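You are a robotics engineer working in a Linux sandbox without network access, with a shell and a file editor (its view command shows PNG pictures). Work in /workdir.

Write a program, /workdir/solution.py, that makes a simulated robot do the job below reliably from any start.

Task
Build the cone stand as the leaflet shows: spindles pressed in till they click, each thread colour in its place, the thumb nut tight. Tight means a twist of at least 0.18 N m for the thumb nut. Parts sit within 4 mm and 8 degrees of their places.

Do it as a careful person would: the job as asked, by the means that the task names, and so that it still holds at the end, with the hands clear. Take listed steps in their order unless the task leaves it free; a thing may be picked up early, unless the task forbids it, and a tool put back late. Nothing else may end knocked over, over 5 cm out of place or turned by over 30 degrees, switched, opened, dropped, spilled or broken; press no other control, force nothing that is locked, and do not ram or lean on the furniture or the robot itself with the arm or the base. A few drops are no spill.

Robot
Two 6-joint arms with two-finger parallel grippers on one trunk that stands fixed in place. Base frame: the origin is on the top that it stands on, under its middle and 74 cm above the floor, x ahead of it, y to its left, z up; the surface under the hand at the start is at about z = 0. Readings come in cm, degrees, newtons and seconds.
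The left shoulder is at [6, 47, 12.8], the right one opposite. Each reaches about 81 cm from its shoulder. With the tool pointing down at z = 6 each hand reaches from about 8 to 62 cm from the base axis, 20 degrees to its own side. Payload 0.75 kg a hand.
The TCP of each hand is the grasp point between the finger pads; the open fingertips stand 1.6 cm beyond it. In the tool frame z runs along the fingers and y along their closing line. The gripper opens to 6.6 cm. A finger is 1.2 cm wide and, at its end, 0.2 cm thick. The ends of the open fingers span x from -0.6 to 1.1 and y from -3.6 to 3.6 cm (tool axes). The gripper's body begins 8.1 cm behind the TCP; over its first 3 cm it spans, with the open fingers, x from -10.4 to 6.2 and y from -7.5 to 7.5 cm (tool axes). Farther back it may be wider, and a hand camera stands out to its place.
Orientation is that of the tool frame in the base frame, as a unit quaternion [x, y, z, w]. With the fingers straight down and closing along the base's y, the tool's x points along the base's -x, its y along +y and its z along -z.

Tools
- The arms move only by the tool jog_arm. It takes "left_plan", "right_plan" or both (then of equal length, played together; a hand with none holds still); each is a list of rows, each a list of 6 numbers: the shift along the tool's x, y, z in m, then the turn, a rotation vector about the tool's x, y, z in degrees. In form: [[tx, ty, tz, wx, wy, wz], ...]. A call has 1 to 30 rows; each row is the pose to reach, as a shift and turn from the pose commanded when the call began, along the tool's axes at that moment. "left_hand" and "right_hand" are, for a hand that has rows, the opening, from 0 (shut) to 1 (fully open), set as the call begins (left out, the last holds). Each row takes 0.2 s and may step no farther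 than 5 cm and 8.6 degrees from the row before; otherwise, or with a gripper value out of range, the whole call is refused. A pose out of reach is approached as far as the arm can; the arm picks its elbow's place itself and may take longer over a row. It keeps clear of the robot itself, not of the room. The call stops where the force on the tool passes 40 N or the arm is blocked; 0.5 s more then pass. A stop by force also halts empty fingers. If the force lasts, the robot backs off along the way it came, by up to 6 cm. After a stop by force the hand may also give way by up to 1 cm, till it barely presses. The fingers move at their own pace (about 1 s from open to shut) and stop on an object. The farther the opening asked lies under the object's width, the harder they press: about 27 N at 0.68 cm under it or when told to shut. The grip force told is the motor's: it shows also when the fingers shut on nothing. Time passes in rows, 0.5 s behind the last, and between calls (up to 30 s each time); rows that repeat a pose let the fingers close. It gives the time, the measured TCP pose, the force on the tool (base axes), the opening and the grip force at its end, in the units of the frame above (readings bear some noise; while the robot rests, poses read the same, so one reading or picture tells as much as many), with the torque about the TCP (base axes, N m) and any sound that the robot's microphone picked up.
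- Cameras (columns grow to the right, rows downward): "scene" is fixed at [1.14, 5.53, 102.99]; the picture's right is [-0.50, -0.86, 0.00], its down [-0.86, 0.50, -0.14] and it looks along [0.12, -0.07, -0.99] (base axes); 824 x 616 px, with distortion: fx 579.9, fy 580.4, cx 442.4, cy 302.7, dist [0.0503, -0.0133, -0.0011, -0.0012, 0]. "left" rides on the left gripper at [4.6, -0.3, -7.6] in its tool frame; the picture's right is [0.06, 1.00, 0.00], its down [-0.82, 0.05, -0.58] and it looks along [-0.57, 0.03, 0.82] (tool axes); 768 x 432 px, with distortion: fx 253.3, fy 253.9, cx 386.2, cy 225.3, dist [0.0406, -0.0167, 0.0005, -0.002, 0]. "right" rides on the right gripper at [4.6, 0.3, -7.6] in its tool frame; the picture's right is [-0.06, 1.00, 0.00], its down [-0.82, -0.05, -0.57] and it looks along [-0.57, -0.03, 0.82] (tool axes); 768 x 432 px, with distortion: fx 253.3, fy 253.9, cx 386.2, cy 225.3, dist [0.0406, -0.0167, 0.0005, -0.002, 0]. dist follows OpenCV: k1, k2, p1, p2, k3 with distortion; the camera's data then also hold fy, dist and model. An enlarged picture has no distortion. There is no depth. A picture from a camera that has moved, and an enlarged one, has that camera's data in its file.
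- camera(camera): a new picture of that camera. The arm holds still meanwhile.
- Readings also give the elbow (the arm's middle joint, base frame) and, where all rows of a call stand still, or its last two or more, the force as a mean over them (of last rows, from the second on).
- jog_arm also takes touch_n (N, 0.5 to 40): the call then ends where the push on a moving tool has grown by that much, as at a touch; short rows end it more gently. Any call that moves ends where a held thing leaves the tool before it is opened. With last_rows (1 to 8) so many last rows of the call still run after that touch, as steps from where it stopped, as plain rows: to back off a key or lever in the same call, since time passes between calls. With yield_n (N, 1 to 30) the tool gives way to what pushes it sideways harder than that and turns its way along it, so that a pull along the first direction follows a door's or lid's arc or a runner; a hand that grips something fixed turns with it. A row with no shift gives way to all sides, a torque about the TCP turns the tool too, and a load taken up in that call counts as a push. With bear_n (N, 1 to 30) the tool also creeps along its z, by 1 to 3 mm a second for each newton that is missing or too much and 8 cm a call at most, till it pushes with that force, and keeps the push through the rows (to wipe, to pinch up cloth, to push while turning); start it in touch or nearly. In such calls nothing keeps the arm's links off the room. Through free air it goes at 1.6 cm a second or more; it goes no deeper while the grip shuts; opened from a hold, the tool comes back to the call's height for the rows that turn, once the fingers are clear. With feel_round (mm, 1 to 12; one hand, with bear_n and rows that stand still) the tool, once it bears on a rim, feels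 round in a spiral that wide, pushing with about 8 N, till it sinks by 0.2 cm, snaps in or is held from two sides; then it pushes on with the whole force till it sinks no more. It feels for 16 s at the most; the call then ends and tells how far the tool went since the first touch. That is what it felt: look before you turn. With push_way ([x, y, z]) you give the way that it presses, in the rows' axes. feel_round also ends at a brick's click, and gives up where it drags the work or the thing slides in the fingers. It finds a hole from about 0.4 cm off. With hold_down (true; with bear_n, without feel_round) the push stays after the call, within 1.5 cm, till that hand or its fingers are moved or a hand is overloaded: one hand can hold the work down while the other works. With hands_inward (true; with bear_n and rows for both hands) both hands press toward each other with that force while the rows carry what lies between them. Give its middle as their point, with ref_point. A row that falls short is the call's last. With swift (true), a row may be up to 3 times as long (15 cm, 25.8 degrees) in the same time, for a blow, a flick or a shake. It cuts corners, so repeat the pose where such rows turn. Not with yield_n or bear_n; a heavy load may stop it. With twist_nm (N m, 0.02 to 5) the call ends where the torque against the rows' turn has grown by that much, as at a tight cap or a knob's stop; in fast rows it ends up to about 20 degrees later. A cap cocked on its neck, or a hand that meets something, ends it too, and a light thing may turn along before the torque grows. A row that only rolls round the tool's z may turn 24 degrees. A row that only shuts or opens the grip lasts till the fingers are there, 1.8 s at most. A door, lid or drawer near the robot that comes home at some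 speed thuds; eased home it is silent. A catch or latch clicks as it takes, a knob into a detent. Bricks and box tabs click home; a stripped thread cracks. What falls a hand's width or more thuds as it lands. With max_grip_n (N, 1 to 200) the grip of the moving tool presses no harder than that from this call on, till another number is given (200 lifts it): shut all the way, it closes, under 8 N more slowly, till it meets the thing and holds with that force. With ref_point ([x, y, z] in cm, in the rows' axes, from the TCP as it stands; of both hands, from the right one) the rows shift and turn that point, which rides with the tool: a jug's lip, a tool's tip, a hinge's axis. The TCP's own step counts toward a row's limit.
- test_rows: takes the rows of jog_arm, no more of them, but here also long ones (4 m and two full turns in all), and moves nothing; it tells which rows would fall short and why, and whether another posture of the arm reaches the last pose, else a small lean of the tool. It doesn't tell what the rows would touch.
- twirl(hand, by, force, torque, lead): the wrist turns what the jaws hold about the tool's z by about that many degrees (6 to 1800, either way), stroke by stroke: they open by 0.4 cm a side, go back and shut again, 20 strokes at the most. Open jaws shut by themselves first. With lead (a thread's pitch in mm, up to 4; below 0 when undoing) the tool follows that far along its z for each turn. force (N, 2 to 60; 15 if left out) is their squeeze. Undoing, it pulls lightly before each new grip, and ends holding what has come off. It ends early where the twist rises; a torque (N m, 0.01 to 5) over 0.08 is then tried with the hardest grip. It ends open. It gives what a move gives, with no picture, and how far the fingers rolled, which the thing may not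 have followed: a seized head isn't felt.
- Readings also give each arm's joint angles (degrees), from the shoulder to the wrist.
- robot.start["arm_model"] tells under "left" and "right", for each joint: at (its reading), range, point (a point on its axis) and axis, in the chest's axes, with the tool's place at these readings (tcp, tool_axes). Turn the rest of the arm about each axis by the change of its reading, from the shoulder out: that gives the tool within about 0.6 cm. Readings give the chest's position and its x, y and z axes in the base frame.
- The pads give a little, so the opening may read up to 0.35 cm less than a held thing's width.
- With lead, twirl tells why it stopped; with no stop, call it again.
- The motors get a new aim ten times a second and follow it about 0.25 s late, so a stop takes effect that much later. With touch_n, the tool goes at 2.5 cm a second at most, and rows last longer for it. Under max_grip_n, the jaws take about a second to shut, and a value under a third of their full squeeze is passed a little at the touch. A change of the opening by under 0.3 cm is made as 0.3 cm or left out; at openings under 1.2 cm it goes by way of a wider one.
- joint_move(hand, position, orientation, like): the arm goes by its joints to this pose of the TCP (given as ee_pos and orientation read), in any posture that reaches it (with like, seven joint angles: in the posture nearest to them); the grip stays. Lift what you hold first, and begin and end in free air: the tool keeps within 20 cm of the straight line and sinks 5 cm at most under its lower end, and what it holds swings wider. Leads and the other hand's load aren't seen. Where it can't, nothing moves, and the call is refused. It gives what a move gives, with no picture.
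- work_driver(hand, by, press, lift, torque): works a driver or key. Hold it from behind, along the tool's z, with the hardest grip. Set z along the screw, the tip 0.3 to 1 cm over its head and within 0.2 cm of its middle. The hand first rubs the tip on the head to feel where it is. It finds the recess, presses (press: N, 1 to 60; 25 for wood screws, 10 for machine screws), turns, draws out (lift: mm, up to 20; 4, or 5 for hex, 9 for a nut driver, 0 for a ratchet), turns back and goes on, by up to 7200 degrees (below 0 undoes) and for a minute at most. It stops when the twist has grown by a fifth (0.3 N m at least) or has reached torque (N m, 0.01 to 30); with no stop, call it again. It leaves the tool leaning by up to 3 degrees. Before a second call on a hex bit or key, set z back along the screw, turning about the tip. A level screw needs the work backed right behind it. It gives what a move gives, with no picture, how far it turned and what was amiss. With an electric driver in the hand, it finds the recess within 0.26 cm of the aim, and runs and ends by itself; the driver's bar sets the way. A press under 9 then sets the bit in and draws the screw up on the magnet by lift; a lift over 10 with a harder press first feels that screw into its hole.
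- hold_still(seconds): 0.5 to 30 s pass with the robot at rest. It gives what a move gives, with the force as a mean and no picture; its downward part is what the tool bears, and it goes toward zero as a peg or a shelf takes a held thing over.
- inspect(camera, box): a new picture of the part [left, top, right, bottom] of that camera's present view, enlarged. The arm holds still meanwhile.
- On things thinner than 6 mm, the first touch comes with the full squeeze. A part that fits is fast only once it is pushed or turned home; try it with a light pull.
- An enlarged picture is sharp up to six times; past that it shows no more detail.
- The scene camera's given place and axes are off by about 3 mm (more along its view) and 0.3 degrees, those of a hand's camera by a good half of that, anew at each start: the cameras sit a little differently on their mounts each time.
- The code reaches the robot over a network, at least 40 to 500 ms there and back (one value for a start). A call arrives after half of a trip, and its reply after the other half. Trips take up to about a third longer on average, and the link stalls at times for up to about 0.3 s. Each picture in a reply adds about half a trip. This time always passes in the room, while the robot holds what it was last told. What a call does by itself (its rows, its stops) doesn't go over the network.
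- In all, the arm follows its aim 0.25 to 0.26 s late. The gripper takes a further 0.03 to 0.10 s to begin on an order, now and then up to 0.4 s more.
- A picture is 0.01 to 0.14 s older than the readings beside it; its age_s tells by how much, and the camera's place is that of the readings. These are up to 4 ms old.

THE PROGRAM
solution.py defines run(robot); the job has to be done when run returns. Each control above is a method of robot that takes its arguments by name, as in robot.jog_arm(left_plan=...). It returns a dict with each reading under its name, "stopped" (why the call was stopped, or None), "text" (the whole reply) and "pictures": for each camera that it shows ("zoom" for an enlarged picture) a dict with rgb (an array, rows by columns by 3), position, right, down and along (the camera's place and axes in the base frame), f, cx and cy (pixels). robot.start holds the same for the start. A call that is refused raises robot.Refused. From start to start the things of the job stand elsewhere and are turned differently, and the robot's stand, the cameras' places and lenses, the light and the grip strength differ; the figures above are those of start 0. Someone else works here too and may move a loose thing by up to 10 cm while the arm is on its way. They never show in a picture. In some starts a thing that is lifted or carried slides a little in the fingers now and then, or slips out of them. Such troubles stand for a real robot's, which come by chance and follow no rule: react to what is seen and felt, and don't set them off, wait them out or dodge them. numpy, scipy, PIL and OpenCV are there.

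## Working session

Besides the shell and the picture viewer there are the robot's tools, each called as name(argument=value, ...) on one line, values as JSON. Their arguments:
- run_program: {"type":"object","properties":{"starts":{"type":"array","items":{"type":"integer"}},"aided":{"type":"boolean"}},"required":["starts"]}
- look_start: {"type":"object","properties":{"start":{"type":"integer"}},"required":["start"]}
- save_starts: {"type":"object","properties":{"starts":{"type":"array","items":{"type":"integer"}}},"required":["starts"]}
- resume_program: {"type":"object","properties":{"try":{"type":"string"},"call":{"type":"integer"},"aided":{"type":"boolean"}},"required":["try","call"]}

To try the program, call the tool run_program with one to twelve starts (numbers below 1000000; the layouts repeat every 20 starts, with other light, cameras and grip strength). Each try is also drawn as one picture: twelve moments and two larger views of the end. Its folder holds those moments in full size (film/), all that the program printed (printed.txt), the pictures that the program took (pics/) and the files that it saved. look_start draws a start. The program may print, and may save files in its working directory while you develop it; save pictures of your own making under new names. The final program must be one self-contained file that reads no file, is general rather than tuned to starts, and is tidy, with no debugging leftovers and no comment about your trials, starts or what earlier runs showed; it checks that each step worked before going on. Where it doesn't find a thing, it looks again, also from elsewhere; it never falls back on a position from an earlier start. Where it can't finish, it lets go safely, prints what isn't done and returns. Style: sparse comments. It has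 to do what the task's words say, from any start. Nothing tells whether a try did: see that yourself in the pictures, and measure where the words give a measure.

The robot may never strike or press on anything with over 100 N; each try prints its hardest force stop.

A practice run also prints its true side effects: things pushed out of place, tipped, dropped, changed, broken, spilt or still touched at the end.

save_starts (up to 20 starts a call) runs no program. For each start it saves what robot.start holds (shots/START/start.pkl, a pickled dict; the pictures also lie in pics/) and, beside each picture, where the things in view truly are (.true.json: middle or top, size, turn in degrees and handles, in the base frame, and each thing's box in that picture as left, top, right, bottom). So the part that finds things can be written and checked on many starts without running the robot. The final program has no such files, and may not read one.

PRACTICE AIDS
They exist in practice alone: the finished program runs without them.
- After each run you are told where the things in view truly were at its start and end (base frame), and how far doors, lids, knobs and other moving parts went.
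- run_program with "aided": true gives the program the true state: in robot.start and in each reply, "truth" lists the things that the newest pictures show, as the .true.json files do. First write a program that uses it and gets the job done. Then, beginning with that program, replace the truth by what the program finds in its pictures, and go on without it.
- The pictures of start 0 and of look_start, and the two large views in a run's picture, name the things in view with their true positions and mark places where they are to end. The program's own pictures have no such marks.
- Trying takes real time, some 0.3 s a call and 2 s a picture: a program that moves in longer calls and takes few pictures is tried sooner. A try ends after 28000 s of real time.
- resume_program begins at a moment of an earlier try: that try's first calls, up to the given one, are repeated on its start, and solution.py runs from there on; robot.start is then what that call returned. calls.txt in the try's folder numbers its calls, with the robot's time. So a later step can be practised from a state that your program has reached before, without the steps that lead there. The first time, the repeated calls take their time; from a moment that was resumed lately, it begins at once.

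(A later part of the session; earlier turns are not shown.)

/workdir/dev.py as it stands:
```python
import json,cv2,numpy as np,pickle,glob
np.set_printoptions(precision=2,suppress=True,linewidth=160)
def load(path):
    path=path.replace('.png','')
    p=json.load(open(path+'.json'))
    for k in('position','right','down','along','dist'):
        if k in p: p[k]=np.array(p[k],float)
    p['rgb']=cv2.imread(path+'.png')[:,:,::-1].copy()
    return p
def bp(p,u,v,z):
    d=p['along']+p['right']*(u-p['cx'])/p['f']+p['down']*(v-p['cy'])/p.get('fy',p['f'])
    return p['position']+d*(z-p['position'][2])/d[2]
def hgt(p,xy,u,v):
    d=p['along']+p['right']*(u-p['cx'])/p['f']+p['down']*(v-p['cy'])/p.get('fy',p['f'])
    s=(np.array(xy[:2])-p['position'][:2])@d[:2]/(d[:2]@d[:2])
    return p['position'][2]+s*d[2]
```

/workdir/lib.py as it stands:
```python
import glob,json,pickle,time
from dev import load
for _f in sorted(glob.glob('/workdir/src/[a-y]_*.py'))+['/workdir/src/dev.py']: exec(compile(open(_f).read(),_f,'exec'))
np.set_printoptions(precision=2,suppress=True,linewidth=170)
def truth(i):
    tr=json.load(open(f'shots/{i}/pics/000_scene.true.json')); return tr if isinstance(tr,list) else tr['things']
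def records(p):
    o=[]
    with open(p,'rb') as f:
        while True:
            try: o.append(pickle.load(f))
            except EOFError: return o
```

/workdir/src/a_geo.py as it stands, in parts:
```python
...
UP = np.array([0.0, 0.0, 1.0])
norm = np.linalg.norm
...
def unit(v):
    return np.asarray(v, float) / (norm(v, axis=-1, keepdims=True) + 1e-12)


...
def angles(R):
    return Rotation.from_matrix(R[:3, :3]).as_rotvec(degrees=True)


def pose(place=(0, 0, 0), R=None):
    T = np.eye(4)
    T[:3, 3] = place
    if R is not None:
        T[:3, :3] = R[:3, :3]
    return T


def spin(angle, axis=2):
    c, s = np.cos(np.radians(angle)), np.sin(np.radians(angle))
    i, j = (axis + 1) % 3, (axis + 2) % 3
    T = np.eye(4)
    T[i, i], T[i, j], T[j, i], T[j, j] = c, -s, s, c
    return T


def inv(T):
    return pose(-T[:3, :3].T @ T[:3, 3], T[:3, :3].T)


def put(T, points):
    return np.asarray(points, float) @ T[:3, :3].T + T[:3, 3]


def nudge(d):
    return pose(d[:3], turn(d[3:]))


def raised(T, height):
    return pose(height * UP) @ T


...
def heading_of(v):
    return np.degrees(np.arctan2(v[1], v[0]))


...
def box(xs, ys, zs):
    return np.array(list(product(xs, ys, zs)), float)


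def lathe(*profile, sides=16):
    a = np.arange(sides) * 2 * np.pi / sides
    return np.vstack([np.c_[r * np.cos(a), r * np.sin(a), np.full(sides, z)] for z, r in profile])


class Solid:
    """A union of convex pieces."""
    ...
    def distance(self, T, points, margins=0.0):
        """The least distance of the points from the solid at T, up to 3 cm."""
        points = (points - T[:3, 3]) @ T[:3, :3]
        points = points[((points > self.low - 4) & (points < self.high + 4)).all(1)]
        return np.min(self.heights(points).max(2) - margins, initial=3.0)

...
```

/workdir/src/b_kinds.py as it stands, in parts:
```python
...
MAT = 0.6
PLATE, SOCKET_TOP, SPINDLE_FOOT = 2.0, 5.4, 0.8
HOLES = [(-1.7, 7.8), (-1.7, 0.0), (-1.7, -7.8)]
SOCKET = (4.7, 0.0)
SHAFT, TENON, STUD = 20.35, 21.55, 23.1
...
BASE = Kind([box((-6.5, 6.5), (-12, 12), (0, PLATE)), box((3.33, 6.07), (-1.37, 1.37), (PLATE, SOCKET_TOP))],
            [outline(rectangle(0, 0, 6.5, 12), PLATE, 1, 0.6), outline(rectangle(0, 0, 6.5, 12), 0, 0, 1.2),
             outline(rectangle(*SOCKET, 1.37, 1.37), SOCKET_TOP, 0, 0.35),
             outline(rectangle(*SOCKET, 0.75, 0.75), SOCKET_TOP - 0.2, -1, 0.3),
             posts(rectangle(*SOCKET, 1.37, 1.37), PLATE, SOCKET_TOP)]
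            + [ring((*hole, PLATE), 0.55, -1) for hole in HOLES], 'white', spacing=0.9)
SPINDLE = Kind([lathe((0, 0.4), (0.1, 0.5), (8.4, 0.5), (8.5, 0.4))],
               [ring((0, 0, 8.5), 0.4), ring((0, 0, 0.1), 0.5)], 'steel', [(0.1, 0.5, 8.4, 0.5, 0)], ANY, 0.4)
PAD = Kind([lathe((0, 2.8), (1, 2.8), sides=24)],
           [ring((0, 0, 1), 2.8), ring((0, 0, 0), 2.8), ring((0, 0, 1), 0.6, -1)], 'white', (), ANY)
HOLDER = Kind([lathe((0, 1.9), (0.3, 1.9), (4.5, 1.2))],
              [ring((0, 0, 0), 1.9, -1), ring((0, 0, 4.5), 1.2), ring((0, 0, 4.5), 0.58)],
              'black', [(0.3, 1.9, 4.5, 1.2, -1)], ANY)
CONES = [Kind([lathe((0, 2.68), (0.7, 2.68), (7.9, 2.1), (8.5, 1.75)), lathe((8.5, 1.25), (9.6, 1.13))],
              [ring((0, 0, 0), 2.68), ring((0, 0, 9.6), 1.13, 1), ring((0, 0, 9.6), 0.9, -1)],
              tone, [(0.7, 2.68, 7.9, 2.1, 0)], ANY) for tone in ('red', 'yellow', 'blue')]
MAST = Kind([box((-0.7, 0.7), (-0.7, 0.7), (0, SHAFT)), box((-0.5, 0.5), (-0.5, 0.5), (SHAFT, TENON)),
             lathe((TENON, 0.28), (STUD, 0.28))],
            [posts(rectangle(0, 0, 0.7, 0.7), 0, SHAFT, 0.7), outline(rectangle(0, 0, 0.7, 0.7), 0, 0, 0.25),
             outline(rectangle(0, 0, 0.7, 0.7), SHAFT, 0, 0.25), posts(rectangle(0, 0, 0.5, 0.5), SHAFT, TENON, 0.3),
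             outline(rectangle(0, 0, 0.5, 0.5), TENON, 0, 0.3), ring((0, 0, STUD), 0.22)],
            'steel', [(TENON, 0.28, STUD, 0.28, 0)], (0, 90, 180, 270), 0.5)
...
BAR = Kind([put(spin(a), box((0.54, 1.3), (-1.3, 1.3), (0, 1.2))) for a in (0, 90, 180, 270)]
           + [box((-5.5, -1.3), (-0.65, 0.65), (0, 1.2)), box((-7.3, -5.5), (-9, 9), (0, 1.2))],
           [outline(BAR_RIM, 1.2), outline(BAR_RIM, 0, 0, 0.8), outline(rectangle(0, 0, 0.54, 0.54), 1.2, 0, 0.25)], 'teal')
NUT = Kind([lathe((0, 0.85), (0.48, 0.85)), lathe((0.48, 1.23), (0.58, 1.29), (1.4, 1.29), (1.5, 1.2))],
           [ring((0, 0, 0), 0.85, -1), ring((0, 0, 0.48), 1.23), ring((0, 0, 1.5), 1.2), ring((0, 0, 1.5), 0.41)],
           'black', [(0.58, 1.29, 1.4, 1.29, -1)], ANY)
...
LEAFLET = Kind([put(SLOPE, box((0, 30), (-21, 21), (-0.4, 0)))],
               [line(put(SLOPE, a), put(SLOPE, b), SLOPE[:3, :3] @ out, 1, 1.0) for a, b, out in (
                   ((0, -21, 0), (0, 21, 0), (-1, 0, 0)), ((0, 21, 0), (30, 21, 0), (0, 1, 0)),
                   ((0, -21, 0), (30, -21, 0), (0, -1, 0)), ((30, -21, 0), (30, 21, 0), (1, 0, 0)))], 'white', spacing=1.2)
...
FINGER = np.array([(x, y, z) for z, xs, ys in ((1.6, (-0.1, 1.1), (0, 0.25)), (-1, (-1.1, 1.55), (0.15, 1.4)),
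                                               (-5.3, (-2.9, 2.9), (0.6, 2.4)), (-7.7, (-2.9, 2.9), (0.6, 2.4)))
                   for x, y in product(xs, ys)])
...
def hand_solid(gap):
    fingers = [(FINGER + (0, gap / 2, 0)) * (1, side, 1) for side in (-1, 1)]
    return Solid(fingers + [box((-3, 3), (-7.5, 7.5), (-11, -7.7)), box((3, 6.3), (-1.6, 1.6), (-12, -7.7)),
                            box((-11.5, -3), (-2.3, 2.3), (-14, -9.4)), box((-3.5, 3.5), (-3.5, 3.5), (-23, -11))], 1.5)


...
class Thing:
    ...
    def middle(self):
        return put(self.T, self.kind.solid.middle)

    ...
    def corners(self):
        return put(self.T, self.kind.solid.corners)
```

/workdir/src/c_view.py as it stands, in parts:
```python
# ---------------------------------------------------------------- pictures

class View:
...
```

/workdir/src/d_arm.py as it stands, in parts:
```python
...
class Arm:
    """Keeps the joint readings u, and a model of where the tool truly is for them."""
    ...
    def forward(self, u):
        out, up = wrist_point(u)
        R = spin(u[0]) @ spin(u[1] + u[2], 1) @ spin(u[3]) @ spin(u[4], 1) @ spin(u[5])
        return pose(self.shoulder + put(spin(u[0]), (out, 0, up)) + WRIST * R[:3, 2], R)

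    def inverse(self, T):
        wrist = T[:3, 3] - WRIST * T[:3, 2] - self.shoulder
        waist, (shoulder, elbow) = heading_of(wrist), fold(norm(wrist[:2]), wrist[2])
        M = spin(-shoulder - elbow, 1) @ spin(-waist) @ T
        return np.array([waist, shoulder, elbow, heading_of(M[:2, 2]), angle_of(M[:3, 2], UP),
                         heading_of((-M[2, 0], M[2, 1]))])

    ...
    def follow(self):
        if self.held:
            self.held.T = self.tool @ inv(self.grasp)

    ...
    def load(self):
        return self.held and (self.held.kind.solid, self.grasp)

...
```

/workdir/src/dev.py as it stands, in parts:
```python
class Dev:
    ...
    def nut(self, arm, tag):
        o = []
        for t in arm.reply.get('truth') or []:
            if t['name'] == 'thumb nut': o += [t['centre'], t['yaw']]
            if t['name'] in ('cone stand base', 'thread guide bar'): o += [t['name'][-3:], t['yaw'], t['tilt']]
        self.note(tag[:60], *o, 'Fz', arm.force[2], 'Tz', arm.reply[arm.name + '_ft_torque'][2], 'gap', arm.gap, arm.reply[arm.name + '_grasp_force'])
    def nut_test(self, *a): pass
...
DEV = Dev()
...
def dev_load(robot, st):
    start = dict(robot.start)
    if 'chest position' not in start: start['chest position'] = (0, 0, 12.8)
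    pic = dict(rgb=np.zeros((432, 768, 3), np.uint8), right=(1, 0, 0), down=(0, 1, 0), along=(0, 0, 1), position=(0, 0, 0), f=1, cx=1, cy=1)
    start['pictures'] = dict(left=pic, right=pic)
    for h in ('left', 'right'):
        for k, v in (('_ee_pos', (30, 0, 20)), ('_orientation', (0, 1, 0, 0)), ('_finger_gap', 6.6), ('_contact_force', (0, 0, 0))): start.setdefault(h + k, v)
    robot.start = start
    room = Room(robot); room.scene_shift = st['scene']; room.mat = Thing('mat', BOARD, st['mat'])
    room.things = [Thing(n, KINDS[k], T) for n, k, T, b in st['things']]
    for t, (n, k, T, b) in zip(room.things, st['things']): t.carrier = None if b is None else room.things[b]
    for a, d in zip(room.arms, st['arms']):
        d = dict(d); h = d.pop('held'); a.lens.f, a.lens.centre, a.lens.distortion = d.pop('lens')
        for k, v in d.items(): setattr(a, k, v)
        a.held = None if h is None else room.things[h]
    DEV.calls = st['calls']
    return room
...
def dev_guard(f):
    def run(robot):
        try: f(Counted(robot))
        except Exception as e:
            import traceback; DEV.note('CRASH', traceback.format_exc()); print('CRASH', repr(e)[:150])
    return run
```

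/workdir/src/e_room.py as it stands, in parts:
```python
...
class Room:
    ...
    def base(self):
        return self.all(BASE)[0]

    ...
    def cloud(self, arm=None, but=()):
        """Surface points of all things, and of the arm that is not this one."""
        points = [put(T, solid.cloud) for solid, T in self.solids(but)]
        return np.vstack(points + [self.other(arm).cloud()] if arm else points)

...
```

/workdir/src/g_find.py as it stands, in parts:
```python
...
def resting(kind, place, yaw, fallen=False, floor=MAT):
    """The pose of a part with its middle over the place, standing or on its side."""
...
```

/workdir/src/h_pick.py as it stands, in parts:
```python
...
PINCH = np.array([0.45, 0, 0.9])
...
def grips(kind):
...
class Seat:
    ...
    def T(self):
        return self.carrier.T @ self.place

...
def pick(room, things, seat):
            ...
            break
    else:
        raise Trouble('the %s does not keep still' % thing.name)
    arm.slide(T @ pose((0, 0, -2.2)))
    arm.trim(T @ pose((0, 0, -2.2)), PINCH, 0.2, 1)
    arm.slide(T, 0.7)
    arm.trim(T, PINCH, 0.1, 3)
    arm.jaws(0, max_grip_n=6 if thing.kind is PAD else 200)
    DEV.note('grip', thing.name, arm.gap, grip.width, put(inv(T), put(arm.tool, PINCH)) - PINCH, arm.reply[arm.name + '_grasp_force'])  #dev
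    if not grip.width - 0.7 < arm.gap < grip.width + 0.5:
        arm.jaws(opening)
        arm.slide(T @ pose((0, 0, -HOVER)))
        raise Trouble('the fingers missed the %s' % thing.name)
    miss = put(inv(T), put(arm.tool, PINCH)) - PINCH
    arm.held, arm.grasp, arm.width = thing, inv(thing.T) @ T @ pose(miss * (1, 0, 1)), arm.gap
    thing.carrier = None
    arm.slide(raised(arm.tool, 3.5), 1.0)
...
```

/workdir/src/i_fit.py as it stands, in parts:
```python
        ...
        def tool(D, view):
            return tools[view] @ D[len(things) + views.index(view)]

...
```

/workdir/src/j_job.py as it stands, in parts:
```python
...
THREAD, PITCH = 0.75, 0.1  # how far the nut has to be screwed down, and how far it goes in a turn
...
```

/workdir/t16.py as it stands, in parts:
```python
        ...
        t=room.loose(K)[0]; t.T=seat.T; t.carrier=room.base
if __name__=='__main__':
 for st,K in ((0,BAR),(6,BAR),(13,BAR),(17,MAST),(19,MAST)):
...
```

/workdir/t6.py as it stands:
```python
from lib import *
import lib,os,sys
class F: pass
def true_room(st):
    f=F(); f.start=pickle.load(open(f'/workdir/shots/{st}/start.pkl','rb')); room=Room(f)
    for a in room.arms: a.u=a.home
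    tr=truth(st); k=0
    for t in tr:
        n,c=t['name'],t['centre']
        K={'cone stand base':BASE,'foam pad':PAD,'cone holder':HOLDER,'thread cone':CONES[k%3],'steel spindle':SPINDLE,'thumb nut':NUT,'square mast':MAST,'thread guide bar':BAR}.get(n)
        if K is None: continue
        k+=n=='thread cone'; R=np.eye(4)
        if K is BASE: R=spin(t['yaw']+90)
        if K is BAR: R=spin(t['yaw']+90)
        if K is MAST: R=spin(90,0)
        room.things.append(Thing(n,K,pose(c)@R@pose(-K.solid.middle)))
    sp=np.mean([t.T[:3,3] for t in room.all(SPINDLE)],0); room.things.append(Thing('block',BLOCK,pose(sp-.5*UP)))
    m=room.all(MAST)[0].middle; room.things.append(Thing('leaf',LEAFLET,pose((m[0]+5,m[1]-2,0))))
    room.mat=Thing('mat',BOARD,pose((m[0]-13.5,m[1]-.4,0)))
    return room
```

```bash
cd /workdir && cat > mock.py <<'E'
# rough offline stand-in for the robot: flow checks only.  mock.py START [first step] [drop=N ...]
from t6 import *
import lib
Arm.aim=lambda s,u,slack:s.forward(u)
COL={'white':(215,210,200),'steel':(170,165,160),'black':(35,35,35),'red':(170,40,45),'yellow':(190,160,50),'blue':(45,70,150),'teal':(40,120,115),'wood':(190,140,80),'grey':(115,120,128)}
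@lru_cache(None)
def faces(solid):
    o=[]
    for pl in solid.planes:
        pts=solid.corners[((solid.corners@pl[:,:3].T+pl[:,3]).max(1)<.01)]
        for p in np.unique(pl.round(3),axis=0):
            f=pts[abs(pts@p[:3]+p[3])<.03]
            if len(f)>2: o.append((p,f))
    return o
def disc(c,r): return (np.r_[0,0,1,-c[2]-.01],lathe((0,r))+c)
def sq(c,r): return (np.r_[0,0,1,-c[2]-.01],box((-r,r),(-r,r),(0,))+c)
DECAL={BASE:[disc(np.r_[h,PLATE],.55) for h in HOLES]+[sq(np.r_[SOCKET,SOCKET_TOP],.75)],PAD:[disc(UP,.6)],HOLDER:[disc(4.5*UP,.58)],NUT:[disc(1.5*UP,.41)],**{c:[disc(9.6*UP,.9)] for c in CONES}}
class Mock:
    class Refused(Exception): pass
    def __init__(s,st,drops):
        s.w=true_room(st); s.st=pickle.load(open(f'/workdir/shots/{st}/start.pkl','rb')); s.t=0; s.drops=drops; s.picks=0; s.turned=0; s.rng=np.random.default_rng(st)
        for t in s.w.things:
            if t.kind is LEAFLET: t.T=pose((s.w.mat.middle[0]+20,s.w.mat.middle[1],0))
        s.A={a.name:a for a in s.w.arms}; s.C={}
        for a in s.w.arms: a.gap=6.6; s.C[a.name]=a.tool
        s.start=s.reply(); s.start['pictures']={n:s.pic(n) for n in ('left','right')}
    def reply(s,text='',stopped=None):
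        r={'chest position':s.st['chest position'],'time':s.t,'text':text,'stopped':stopped}
        for n,a in s.A.items(): r.update({n+'_ee_pos':a.tool[:3,3],n+'_orientation':Rotation.from_matrix(a.tool[:3,:3]).as_quat(),n+'_finger_gap':a.gap,n+'_contact_force':(0,0,0),n+'_ft_torque':(0,0,0),n+'_grasp_force':0})
        return r
    def pic(s,n,b=None):
        p=dict(s.st['pictures'][n]); H,W=p['rgb'].shape[:2]; T=View(p).T
        if n!='scene': T=s.A[n].tool@s.mount(n)
        f,cx,cy=p['f'],p['cx'],p['cy']
        if b: k=W/(b[2]-b[0]); f,cx,cy=f*k,(cx-b[0])*k,(cy-b[1])*k
        im=np.full((H,W,3),(185,145,95),np.float32); Z=np.full((H,W),1e4,np.float32); X,Y=np.meshgrid((np.arange(W)-cx)/f,(np.arange(H)-cy)/f)
        items=[(faces(t.kind.solid),t.T,COL[t.kind.tone]) for t in s.w.things+[s.w.mat]]+[(DECAL[t.kind],t.T,(12,12,12)) for t in s.w.things if t.kind in DECAL]
        items+=[(faces(FING(round(a.gap,1))),a.tool,(25,25,25)) for a in s.w.arms]
        for fs,M,c in items:
            N=inv(T)@M
            for pl,pts in fs:
                P=put(N,pts); nn=N[:3,:3]@pl[:3]; d=pl[3]-nn@N[:3,3]
                if d<=0 or P[:,2].max()<.5: continue
                P=P[P[:,2]>.5] if P[:,2].min()<.5 and len(P)>4 else P
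                if P[:,2].min()<.5:
                    P=np.vstack([p_ for p_ in P if p_[2]>=.5]+[a+(b_-a)*(.5-a[2])/(b_[2]-a[2]) for a in P for b_ in P if a[2]<.5<b_[2]])
                uv=P[:,:2]/P[:,2:]*f+(cx,cy); lo=np.clip(uv.min(0),0,(W,H)).astype(int); hi=np.clip(uv.max(0)+2,0,(W,H)).astype(int)
                if (hi<=lo).any(): continue
                m=np.zeros((hi-lo)[::-1],np.uint8); cv2.fillConvexPoly(m,cv2.convexHull(((uv-lo)*16).astype(np.int32)),1,8,4); sl=np.s_[lo[1]:hi[1],lo[0]:hi[0]]
                z=-d/np.minimum(nn[0]*X[sl]+nn[1]*Y[sl]+nn[2],-1e-4); m=(m>0)&(z<Z[sl]); Z[sl][m]=z[m]
                im[sl][m]=np.array(c)*(.72+.3*(M[:3,:3]@pl[:3])@unit((.5,.25,.8)))
        return dict(rgb=np.clip(im+s.rng.normal(0,1.5,im.shape),0,255).astype(np.uint8),position=T[:3,3],right=T[:3,0],down=T[:3,1],along=T[:3,2],f=f,cx=cx,cy=cy)
    def mount(s,n): return s.A[n].mount
    def camera(s,camera): return {**s.reply(),'pictures':{camera:s.pic(camera)}}
    def inspect(s,camera,box): return {**s.reply(),'pictures':{'zoom':s.pic(camera,box)}}
    def seat(s,t):
        B=s.w.base.T; L=put(inv(B),t.T[:3,3]); K=t.kind
        z={SPINDLE:SPINDLE_FOOT,PAD:PLATE,MAST:PLATE,BAR:PLATE+SHAFT,NUT:PLATE+TENON+max(THREAD-s.turned/3600,0)}.get(K,PLATE+1)
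        for h in ([SOCKET] if K in (MAST,BAR,NUT) else HOLES):
            if norm(L[:2]-h)<.45 and t.T[2,2]>.9: return put(B,(*h,z))
    def land(s,t):
        p=s.seat(t)
        if p is not None: t.T=pose(p,spin(heading_of(t.T[:3,0])))
        else: t.T=raised(t.T,MAT-t.corners[:,2].min())
    def jog_arm(s,left_plan=None,right_plan=None,left_hand=None,right_hand=None,twist_nm=None,**k):
        n='left' if left_plan else 'right'; rows=np.array(left_plan or right_plan); hand=left_hand if left_plan else right_hand; a=s.A[n]; s.t+=.2*len(rows)+1; text=''
        D=[nudge(r*(100,100,100,1,1,1)) for r in rows]
        for A,B in zip([np.eye(4)]+D,D):
            if norm(A[:3,3]-B[:3,3])>5 or norm(angles(inv(A)@B))>8.6: raise s.Refused('step')
        if hand is not None:
            if hand==0 and not a.held:
                P=put(a.tool,PINCH); t=min((t for t in s.w.things if t.kind is not BASE),key=lambda t:t.kind.solid.distance(t.T,P[None]))
                a.gap=0
                if t.kind.solid.distance(t.T,P[None])<.7:
                    a.held,a.grasp=t,inv(t.T)@a.tool; s.picks+=1; s.moves=0
                    a.gap=min(grips(t.kind),key=lambda g:norm(put(g.T,PINCH)-put(a.grasp,PINCH))).width-.05
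            elif hand>0:
                if a.held: s.land(a.held); a.held=None
                a.gap=hand*6.6
        C0=s.C[n]
        for d in D:
            old=a.tool; s.C[n]=C0@d; a.u=a.inverse(s.C[n]); a.follow(); t=a.held
            if t:
                p=s.seat(t); lift=p[2]-t.T[2,3] if p is not None else MAT-t.corners[:,2].min() if t.kind is not SPINDLE or t.T[2,2]<.9 else 0
                if lift>0:
                    a.u=a.inverse(raised(s.C[n],lift)); a.follow()
                    if t.kind is SPINDLE and p is not None: text='heard: click'
                if twist_nm:
                    s.turned-=angles(a.tool@inv(old))[2]
                    if s.turned>2700: s.C[n]=a.tool; return s.reply('','twist')
                s.moves+=1
                if s.picks in s.drops and s.moves>s.drops[s.picks]:
                    del s.drops[s.picks]; a.held=None; a.gap=0; s.C[n]=a.tool
                    for _ in range(99):
                        P=t.middle+s.rng.normal(0,4,3); on=s.w.base.kind.solid.distance(s.w.base.T,(P*(1,1,0)+UP)[None])<-.5
                        t.T=resting(t.kind,P,s.rng.uniform(0,360),bool(t.kind.flanks) and t.kind is not NUT,MAT+PLATE*on)
                        if t.kind.solid.distance(t.T,s.w.cloud(but=[t])+(0,0,-.15))>.1: break
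                    print('DROP',t.name,t.middle,t.T[:3,2],on); return s.reply('','the held thing left the tool')
            else:
                c=min(hand_solid(round(a.gap,1)).distance(a.tool,s.w.cloud()),9) if len(D)>6 and a.gap>0 else 9
                if c<-.3: print('HIT',n,round(c,1),a.tool[:3,3],DEV.calls)
        return s.reply(text)
@lru_cache(None)
def FING(gap): return Solid([(FINGER[:12]+(0,gap/2,0))*(1,side,1) for side in (-1,1)],9)
if __name__=='__main__':
    st=int(sys.argv[1]); m=Mock(st,{int(x.split(':')[0]):int(x.split(':')[1]) for x in sys.argv[2:]}); d='/tmp/m%d'%st; os.system('rm -rf %s; mkdir %s'%(d,d)); os.chdir(d)
    lib.fit_fingers=lambda *a:None; DEV.shot=lambda *a:None; DEV.keep=lambda *a:None; t0=time.time()
    dev_guard(run)(m); print(st,'calls',DEV.calls,'sim %.0f cpu %.0f'%(m.t,time.time()-t0))
E
(timeout 570 python3 mock.py 0 > /tmp/o1 2>&1 & timeout 570 python3 mock.py 117 > /tmp/o2 2>&1; wait; cat /tmp/o1 /tmp/o2 | head -40; for d in 0 117; do grep -E "TROUBLE|STATE|CRASH|Error|line" /tmp/m$d/notes.txt | grep -v lined | tail -12; done)
```

```text
CRASH AssertionError()
0 calls 147 sim 245 cpu 27
CRASH AssertionError()
117 calls 133 sim 230 cpu 23
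CRASH Traceback (most recent call last):
  File "/workdir/src/j_job.py", line 169, in persist
  File "/workdir/src/j_job.py", line 157, in recover
  File "/workdir/src/j_job.py", line 112, in empty_hands
  File "/workdir/src/i_fit.py", line 277, in set_down
  File "/workdir/src/dev.py", line 80, in run
  File "/workdir/src/j_job.py", line 276, in run
  File "/workdir/src/j_job.py", line 255, in build
  File "/workdir/src/j_job.py", line 201, in fit
  File "/workdir/src/j_job.py", line 173, in persist
  File "/workdir/src/dev.py", line 8, in trouble
AssertionError
  File "/workdir/src/j_job.py", line 205, in press_in
  File "/workdir/src/i_fit.py", line 224, in enter
    insertion = line_up(room, arm, seat, 2 if attempt or seat.carrier.kind is MAST else 1)
  File "/workdir/src/i_fit.py", line 153, in line_up
  File "/workdir/src/i_fit.py", line 136, in measure
  File "/workdir/src/dev.py", line 80, in run
  File "/workdir/src/j_job.py", line 276, in run
  File "/workdir/src/j_job.py", line 255, in build
  File "/workdir/src/j_job.py", line 201, in fit
  File "/workdir/src/j_job.py", line 173, in persist
  File "/workdir/src/dev.py", line 8, in trouble
AssertionError
```

```bash
cd /workdir && wc -l src/*.py mock.py && cat src/i_fit.py
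```

```text
   144 src/a_geo.py
   136 src/b_kinds.py
   181 src/c_view.py
   247 src/d_arm.py
    83 src/dev.py
   157 src/e_room.py
    79 src/f_cal.py
   143 src/g_find.py
   243 src/h_pick.py
   285 src/i_fit.py
   280 src/j_job.py
   108 mock.py
  2086 total
# ---------------------------------------------------------------- fitting parts

STANDOFF = 2.2
PLAY = {BASE: (0.1, 0.1, 0.005, 0.01, 0.01, 0.3), SPINDLE: (0.02, 0.02, 0.01, 1.5, 1.5, 0.01),
        MAST: (0.02, 0.02, 0.01, 0.8, 0.8, 1.5), BAR: (0.05, 0.05, 0.12, 2, 2, 2), NUT: (0.03, 0.03, 0.3, 1, 1, 0.01)}
OTHER_PLAY = 0.15, 0.15, 0.3, 1.5, 1.5, 0.01
IN_HAND = 0.25, 0.06, 0.25, 0.7, 3, 0.7
HAND_ERROR = 0.3, 0.3, 0.25, 0.5, 0.5, 0.5


def watch(room, watcher, point, other_eye):
    """Brings a free hand's camera to where it sees the point from another side than the other eye; whether it did."""
    cloud, screens = room.cloud(watcher), room.screens([watcher])
    targets = point + box((-0.8, 0.8), (-0.8, 0.8), (-0.9, 0.3, 1.6))
    poses = [sighting(watcher, point, heading, tilt, distance, off_axis) for heading in range(0, 360, 15)
             for tilt, off_axis in ((10, 32), (25, 28), (40, 22), (55, 16), (66, 16)) for distance in (21, 27, 34)]
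    options = []
    for T in poses + [watcher.tool]:
        ray = put(T, watcher.mount[:3, 3]) - point
        if angle_of(-ray, put(pose(R=T), spin(-24, 1)[:3, 2])) < 17:
            alike = max(0, 65 - min(angle_of(ray, side * (other_eye - point)) for side in (-1, 1))) / 10
            stays = np.allclose(T, watcher.tool)
            options.append((watcher.strain(T) + norm(ray) / 12 + abs(angle_of(ray, UP) - 58) / 25 + alike - 1.5 * stays, T))
    best = 14, None
    for cost, T in sorted(options, key=lambda option: option[0]):
        if cost >= best[0]:
            break
        eye = put(T, watcher.mount[:3, 3])
        hidden = np.any([solid.hides(put(inv(at), targets), put(inv(at), eye), grown) for solid, at, grown in screens], 0)
        cost += 8 * hidden.mean()
        if cost < best[0] and room.clearance(watcher, watcher.joints_for(T), WIDEST, cloud) > 2.2:
            best = cost, T
    DEV.note('watch', best[0], best[1] is not None and np.array([heading_of(put(best[1], watcher.mount[:3, 3]) - point), angle_of(put(best[1], watcher.mount[:3, 3]) - point, UP)]).round())  #dev
    if best[1] is not None and not np.allclose(best[1], watcher.tool):
        room.travel(watcher, best[1], WIDEST)
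    return best[1] is not None


def rough_shift(links, shifts, index):
    """The shift at which most edges match for one of the changes of the links, given the shifts of the others."""
    D = [pose(shift) for shift in shifts]
    links = [(view, edges, lambda own, place=place: place(D[:index] + own + D[index + 1:])) for view, edges, place in links]
    best = 0.35, np.zeros(3)
    for shift in sorted(0.55 * box(*[(0, -1, 1)] * 3), key=norm)[:19]:
        (change,), matched = align(links, [(0.8, 0.8, 0.8, 0.05, 0.05, 0.05)], (0.45, 0.3, 0.2), np.r_[shift, 0, 0, 0])
        if share_of(matched) > best[0] + 0.05:
            best = share_of(matched), change[:3, 3]
        if best[0] > 0.68:
            break
    return best[1]


def gauge(room, arm, views, marks, scales):
    """Fits the marks, the held part and the poses of the cameras to the views, of which the first is the arm's.

    Gives the share of the edges that matched for each of these things.
    """
    held = [arm.held] * bool(arm.held)
    things = marks + held
    spreads = [PLAY.get(mark.kind, OTHER_PLAY) for mark in marks] + [IN_HAND] * len(held) + [HAND_ERROR] * len(views)
    for scale in scales:
        tools = {view: view.T @ inv(view.mount) for view in views}

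        def tool(D, view):
            return tools[view] @ D[len(things) + views.index(view)]

        def placed(D, thing):
            if thing is arm.held:
                return tool(D, views[0]) @ about(PINCH, D[len(marks)]) @ inv(arm.grasp)
            T = thing.T
            while thing in marks:
                T, thing = about(thing.T[:3, 3], D[marks.index(thing)]) @ T, thing.carrier
            return T

        def link(thing, view):
            other = views[-1] if view is views[0] else views[0]
            edges = edges_in(view, thing.kind, thing.T, room.screens([thing] + room.arms) + other.hand_screen)
            return view, edges, lambda D: inv(tool(D, view) @ view.mount) @ placed(D, thing)

        links = {(thing, view): link(thing, view) for thing in things for view in views}
        start = np.zeros((len(spreads), 6))
        for k in range(len(views))[::-1] if scale == 1 else ():
            seen = [links[mark, views[k]] for mark in marks]
            if held and k == 0 < len(views) - 1 and sum(len(edges) for _, edges, _ in seen) < 25:
                seen = [links[arm.held, view] for view in views[1:]]
            start[len(things) + k, :3] = rough_shift(seen, start[:, :3], len(things) + k)
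        D, matched = align(list(links.values()), scale * np.array(spreads), scale * np.array([0.55, 0.4, 0.3, 0.22]), start)
        if scale < 1: DEV.shot('gauge ' + things[-1].name)  #dev
        DEV.note('  gauge', *[x for t, d in zip([t.name[-4:] for t in things] + ['cam'] * 3, D) for x in (t, np.r_[d[:3, 3], angles(d)])], ' '.join('%d/%d' % (m.sum(), len(m)) for m in matched), 'rough', start[len(things):, :3].ravel() if scale == 1 else '')  #dev
        poses = [placed(D, thing) for thing in things]
        for thing, T in zip(marks, poses):
            room.move(thing, T)
        for view in views:
            view.T = tool(D, view) @ view.mount
        if held:
            arm.grasp = inv(poses[-1]) @ tool(D, views[0])
        arm.trust(views[0])
    if len(views) > 1:
        room.other(arm).trust(views[-1])
    return {thing: share_of(matched[i * len(views):(i + 1) * len(views)]) for i, thing in enumerate(things)}


def find_in_hand(room, arm, views):
    """Looks for the held part wherever it may have slid or swung between the fingers."""
    part, screens, pinch = arm.held, room.screens([arm.held]), arm.tool @ pose(PINCH)
    slips = box((0, -0.8, 0.8, -1.6, 1.6), (0, -6, 6, -13, 13, -24, 24, -40, 40, -60, 60), (0, 0.8, 1.6, 2.4, -0.8))
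    best = 0, part.T
    for x, swing, z in sorted(slips, key=lambda slip: norm(slip * (1, 0.06, 0.6)))[:130]:
        M = spin(swing, 1) @ pose((x, 0, z)) @ inv(pinch) @ part.T
        links = [(view, edges_in(view, part.kind, pinch @ M, screens), lambda D, view=view: inv(view.T) @ pinch @ D[0] @ M)
                 for view in views]
        D, matched = align(links, [(0.4, 0.06, 0.4, 0.7, 5, 0.7)], (0.6, 0.35, 0.2, 0.1))
        if share_of(matched) > best[0] + 0.03:
            best = share_of(matched), pinch @ D[0] @ M
        if best[0] > 0.75:
            break
    DEV.note('  in hand', best[0], (inv(pinch) @ best[1] @ inv(part.T) @ pinch)[:3, 3], angles(inv(pinch) @ best[1] @ inv(part.T) @ pinch))  #dev
    arm.grasp = inv(best[1]) @ arm.tool
    arm.follow()


def measure(room, arm, seat, sides=1):
    """Measures a seat and the parts at it with the hand's camera, and with the other hand's from so many sides."""
    base, watcher, mouth = room.base, room.other(arm), put(seat.T, seat.entry * UP)
    near = mouth + box((-6, 6), (-6, 6), (-3, 6))
    views, eye = [], put(arm.tool, arm.mount[:3, 3])
    for _ in range(sides):
        if watch(room, watcher, mouth, eye):
            views.append(watcher.look(np.vstack([near, base.corners]) if mouth[2] < 15 else near))
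            eye = views[-1].T[:3, 3]
    views.insert(0, arm.look())
    marks = [base] + [thing for thing in room.riders(base) if norm((thing.T[:3, 3] - mouth)[:2]) < 2.5]
    shares = gauge(room, arm, views, marks, (1, 0.4))
    if max(shares[mark] for mark in marks) < 0.4:
        if sides == 2:
            raise Lost(base)
        return measure(room, arm, seat, 2)
    if arm.held and shares[arm.held] < 0.6:
        find_in_hand(room, arm, views)
        shares = gauge(room, arm, views, marks, (0.4,))
    return shares


def line_up(room, arm, seat, sides):
    """Brings the held part over its seat, and measures both."""
    part = arm.held
    for _ in range(4):
        _, T, drop = placing(room, arm, part.kind, seat, arm.grasp, min(arm.width + 1, WIDEST), room.cloud(but=[part]))
        if T is None:
            raise Unfit('the %s cannot be fitted as it is held' % part.name)
        turned = inv(seat.T) @ T @ inv(arm.grasp)
        room.travel(arm, seat.above(T, seat.entry + STANDOFF))
        shares = measure(room, arm, seat, sides)
        off = inv(seat.above(seat.T @ turned @ arm.grasp, seat.entry + STANDOFF)) @ arm.tool
        DEV.note('lined', part.name, np.array(list(shares.values())), off[:3, 3], angles(off), 'release', drop)  #dev
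        if shares[part] < 0.45:
            sides = 2
        elif norm(off[:3, 3]) < 1.6 and norm(angles(off)) < 5:
            return Insertion(room, arm, seat, turned, drop)
    raise Unfit('the %s does not show over its place' % part.name)


class Insertion:
    """A held part on its way into its seat. Heights count from the mouth that it is to pass."""

    def __init__(self, room, arm, seat, turned, drop=0.0):
        self.room, self.arm, self.part, self.seat = room, arm, arm.held, seat
        self.turned, self.drop = turned, drop
        self.mouth, self.aside = seat.entry, np.eye(4)

    def goal(self, height):
        return self.seat.above(self.seat.T @ self.aside @ self.turned @ self.arm.grasp, self.mouth + height)

    @property
    def foot(self):
        return inv(self.arm.grasp)[:3, 3]

    @property
    def height(self):
        return self.seat.height_of(self.part) - self.mouth

    def sink(self, depth, step=0.25):
        """Lets the part down in steps till it is that deep or stalls."""
        stalls = 0
        while self.height > -depth and stalls < (2 if self.height < 0.2 else 4):
            before = self.height
            self.arm.creep(self.goal(max(before - step, -depth - 0.25)), self.foot)
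            stalls = stalls + 1 if self.height > before - max(0.1, 0.25 * min(step, before + depth)) else 0
        DEV.note('  sunk', self.height, put(inv(self.seat.T), self.part.T[:3, 3])[:2], 'Fz', self.arm.force[2])  #dev

    def tap(self, depth, asides):
        """Taps the foot on the mouth at each of the asides till it sinks in that deep; whether it did."""
        for self.aside in asides:
            self.sink(depth + 0.2)
            if self.height < -depth:
                self.aside = np.eye(4)
                return True
            touch = self.height
            for _ in range(2):
                if self.height < touch + 0.2:
                    self.arm.play([self.arm.steered(self.goal(max(touch, 0) + 0.45), self.foot)] * 2)
        return False

    def is_in(self, depth):
        """Whether the cameras see the part in the mouth, and not just pushed aside in the fingers."""
        share = measure(self.room, self.arm, self.seat)[self.part]
        off = inv(self.seat.T) @ self.part.T
        DEV.note('  is in', share, self.height, off[:2, 3], angle_of(off[:3, 2], UP))  #dev
        return self.height < -0.6 * depth and norm(off[:2, 3]) < 0.6 and angle_of(off[:3, 2], UP) < 12

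    def press(self, forces, depth):
        """Presses down ever harder till it clicks or is that deep."""
        for newtons in forces:
            self.arm.bear(self.goal(self.height), self.foot, newtons)
            DEV.note('  press', newtons, self.height, put(inv(self.seat.T), self.part.T[:3, 3])[:2], 'Fz', self.arm.force[2])  #dev
            if self.arm.clicked or self.arm.reply['stopped'] or self.height < -depth:
                break


def enter(room, arm, seat, mouths):
    """Leads the held part through the mouths, each a height over the seat and the depth that shows it has passed."""
    count = 0
    for attempt in range(7):
        insertion = line_up(room, arm, seat, 2 if attempt or seat.carrier.kind is MAST else 1)
        arm.slide(insertion.goal(0.8), 0.6)
        for insertion.mouth, depth in mouths:
            taps = 3 if insertion.mouth == seat.entry else 8
            asides = [pose(put(spin(137 * k), ((0.06 + 0.02 * attempt) * (k > count), 0, 0))) for k in range(count, count + taps)]
            count += taps
            if not (insertion.tap(depth, asides) and insertion.is_in(depth)):
                break
        else:
            return insertion
        arm.slide(raised(arm.tool, seat.entry + STANDOFF - max(seat.height_of(arm.held), 0)), 0.8)
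    raise Unfit('the %s does not go in' % arm.held.name)


def let_go(arm, back=4):
    arm.held = None
    arm.relax()
    arm.jaws(min(arm.width + 1.1, WIDEST))
    arm.slide(arm.tool @ pose((0, 0, -back)), 1.0)


def withdraw(room, arm):
    """Draws the hand straight out of whatever it is at: up with a part in it, else backward."""
    arm.relax()
    cloud = room.cloud(but=[arm.held])
    for distance in range(12):
        T = raised(arm.tool, distance) if arm.held else arm.tool @ pose((0, 0, -distance))
        if room.clearance(arm, arm.joints_for(T), arm.gap, cloud, arm.load) > 1:
            if distance and arm.strain(T) < np.inf:
                arm.slide(T, 1.0)
            break


def confirm(room, arm, part, seat):
    """Checks that a part that has left the hand sits in its place."""
    for sides in (1, 2):
        part.T, part.carrier = seat.T, seat.carrier
        share = measure(room, arm, seat, sides).get(part, 0)
        DEV.note('SEATED?', part.name, share, (inv(seat.T) @ part.T)[:3, 3], angles(inv(seat.T) @ part.T)); dev_near(part)  #dev
        if share > 0.5 and abs(seat.height_of(part)) < 0.35:
            return
    part.carrier = None
    raise Lost(part)


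def set_down(room, arm, places):
    """Puts the held part on the first of the places that the arm can take it to."""
    part, cloud = arm.held, room.cloud(but=[arm.held])
    for place in places:
        _, T, _ = placing(room, arm, part.kind, place, arm.grasp, min(arm.width + 1.1, WIDEST), cloud, 12)
        if T is not None:
            break
    else:
        raise Trouble('there is no place for the %s' % part.name)
    room.travel(arm, raised(T, 3))
    insertion = Insertion(room, arm, place, inv(place.T) @ T @ inv(arm.grasp))
    insertion.sink(-0.6, 0.8)
    insertion.sink(0.4)
    let_go(arm)
    part.T = place.T @ insertion.turned
```

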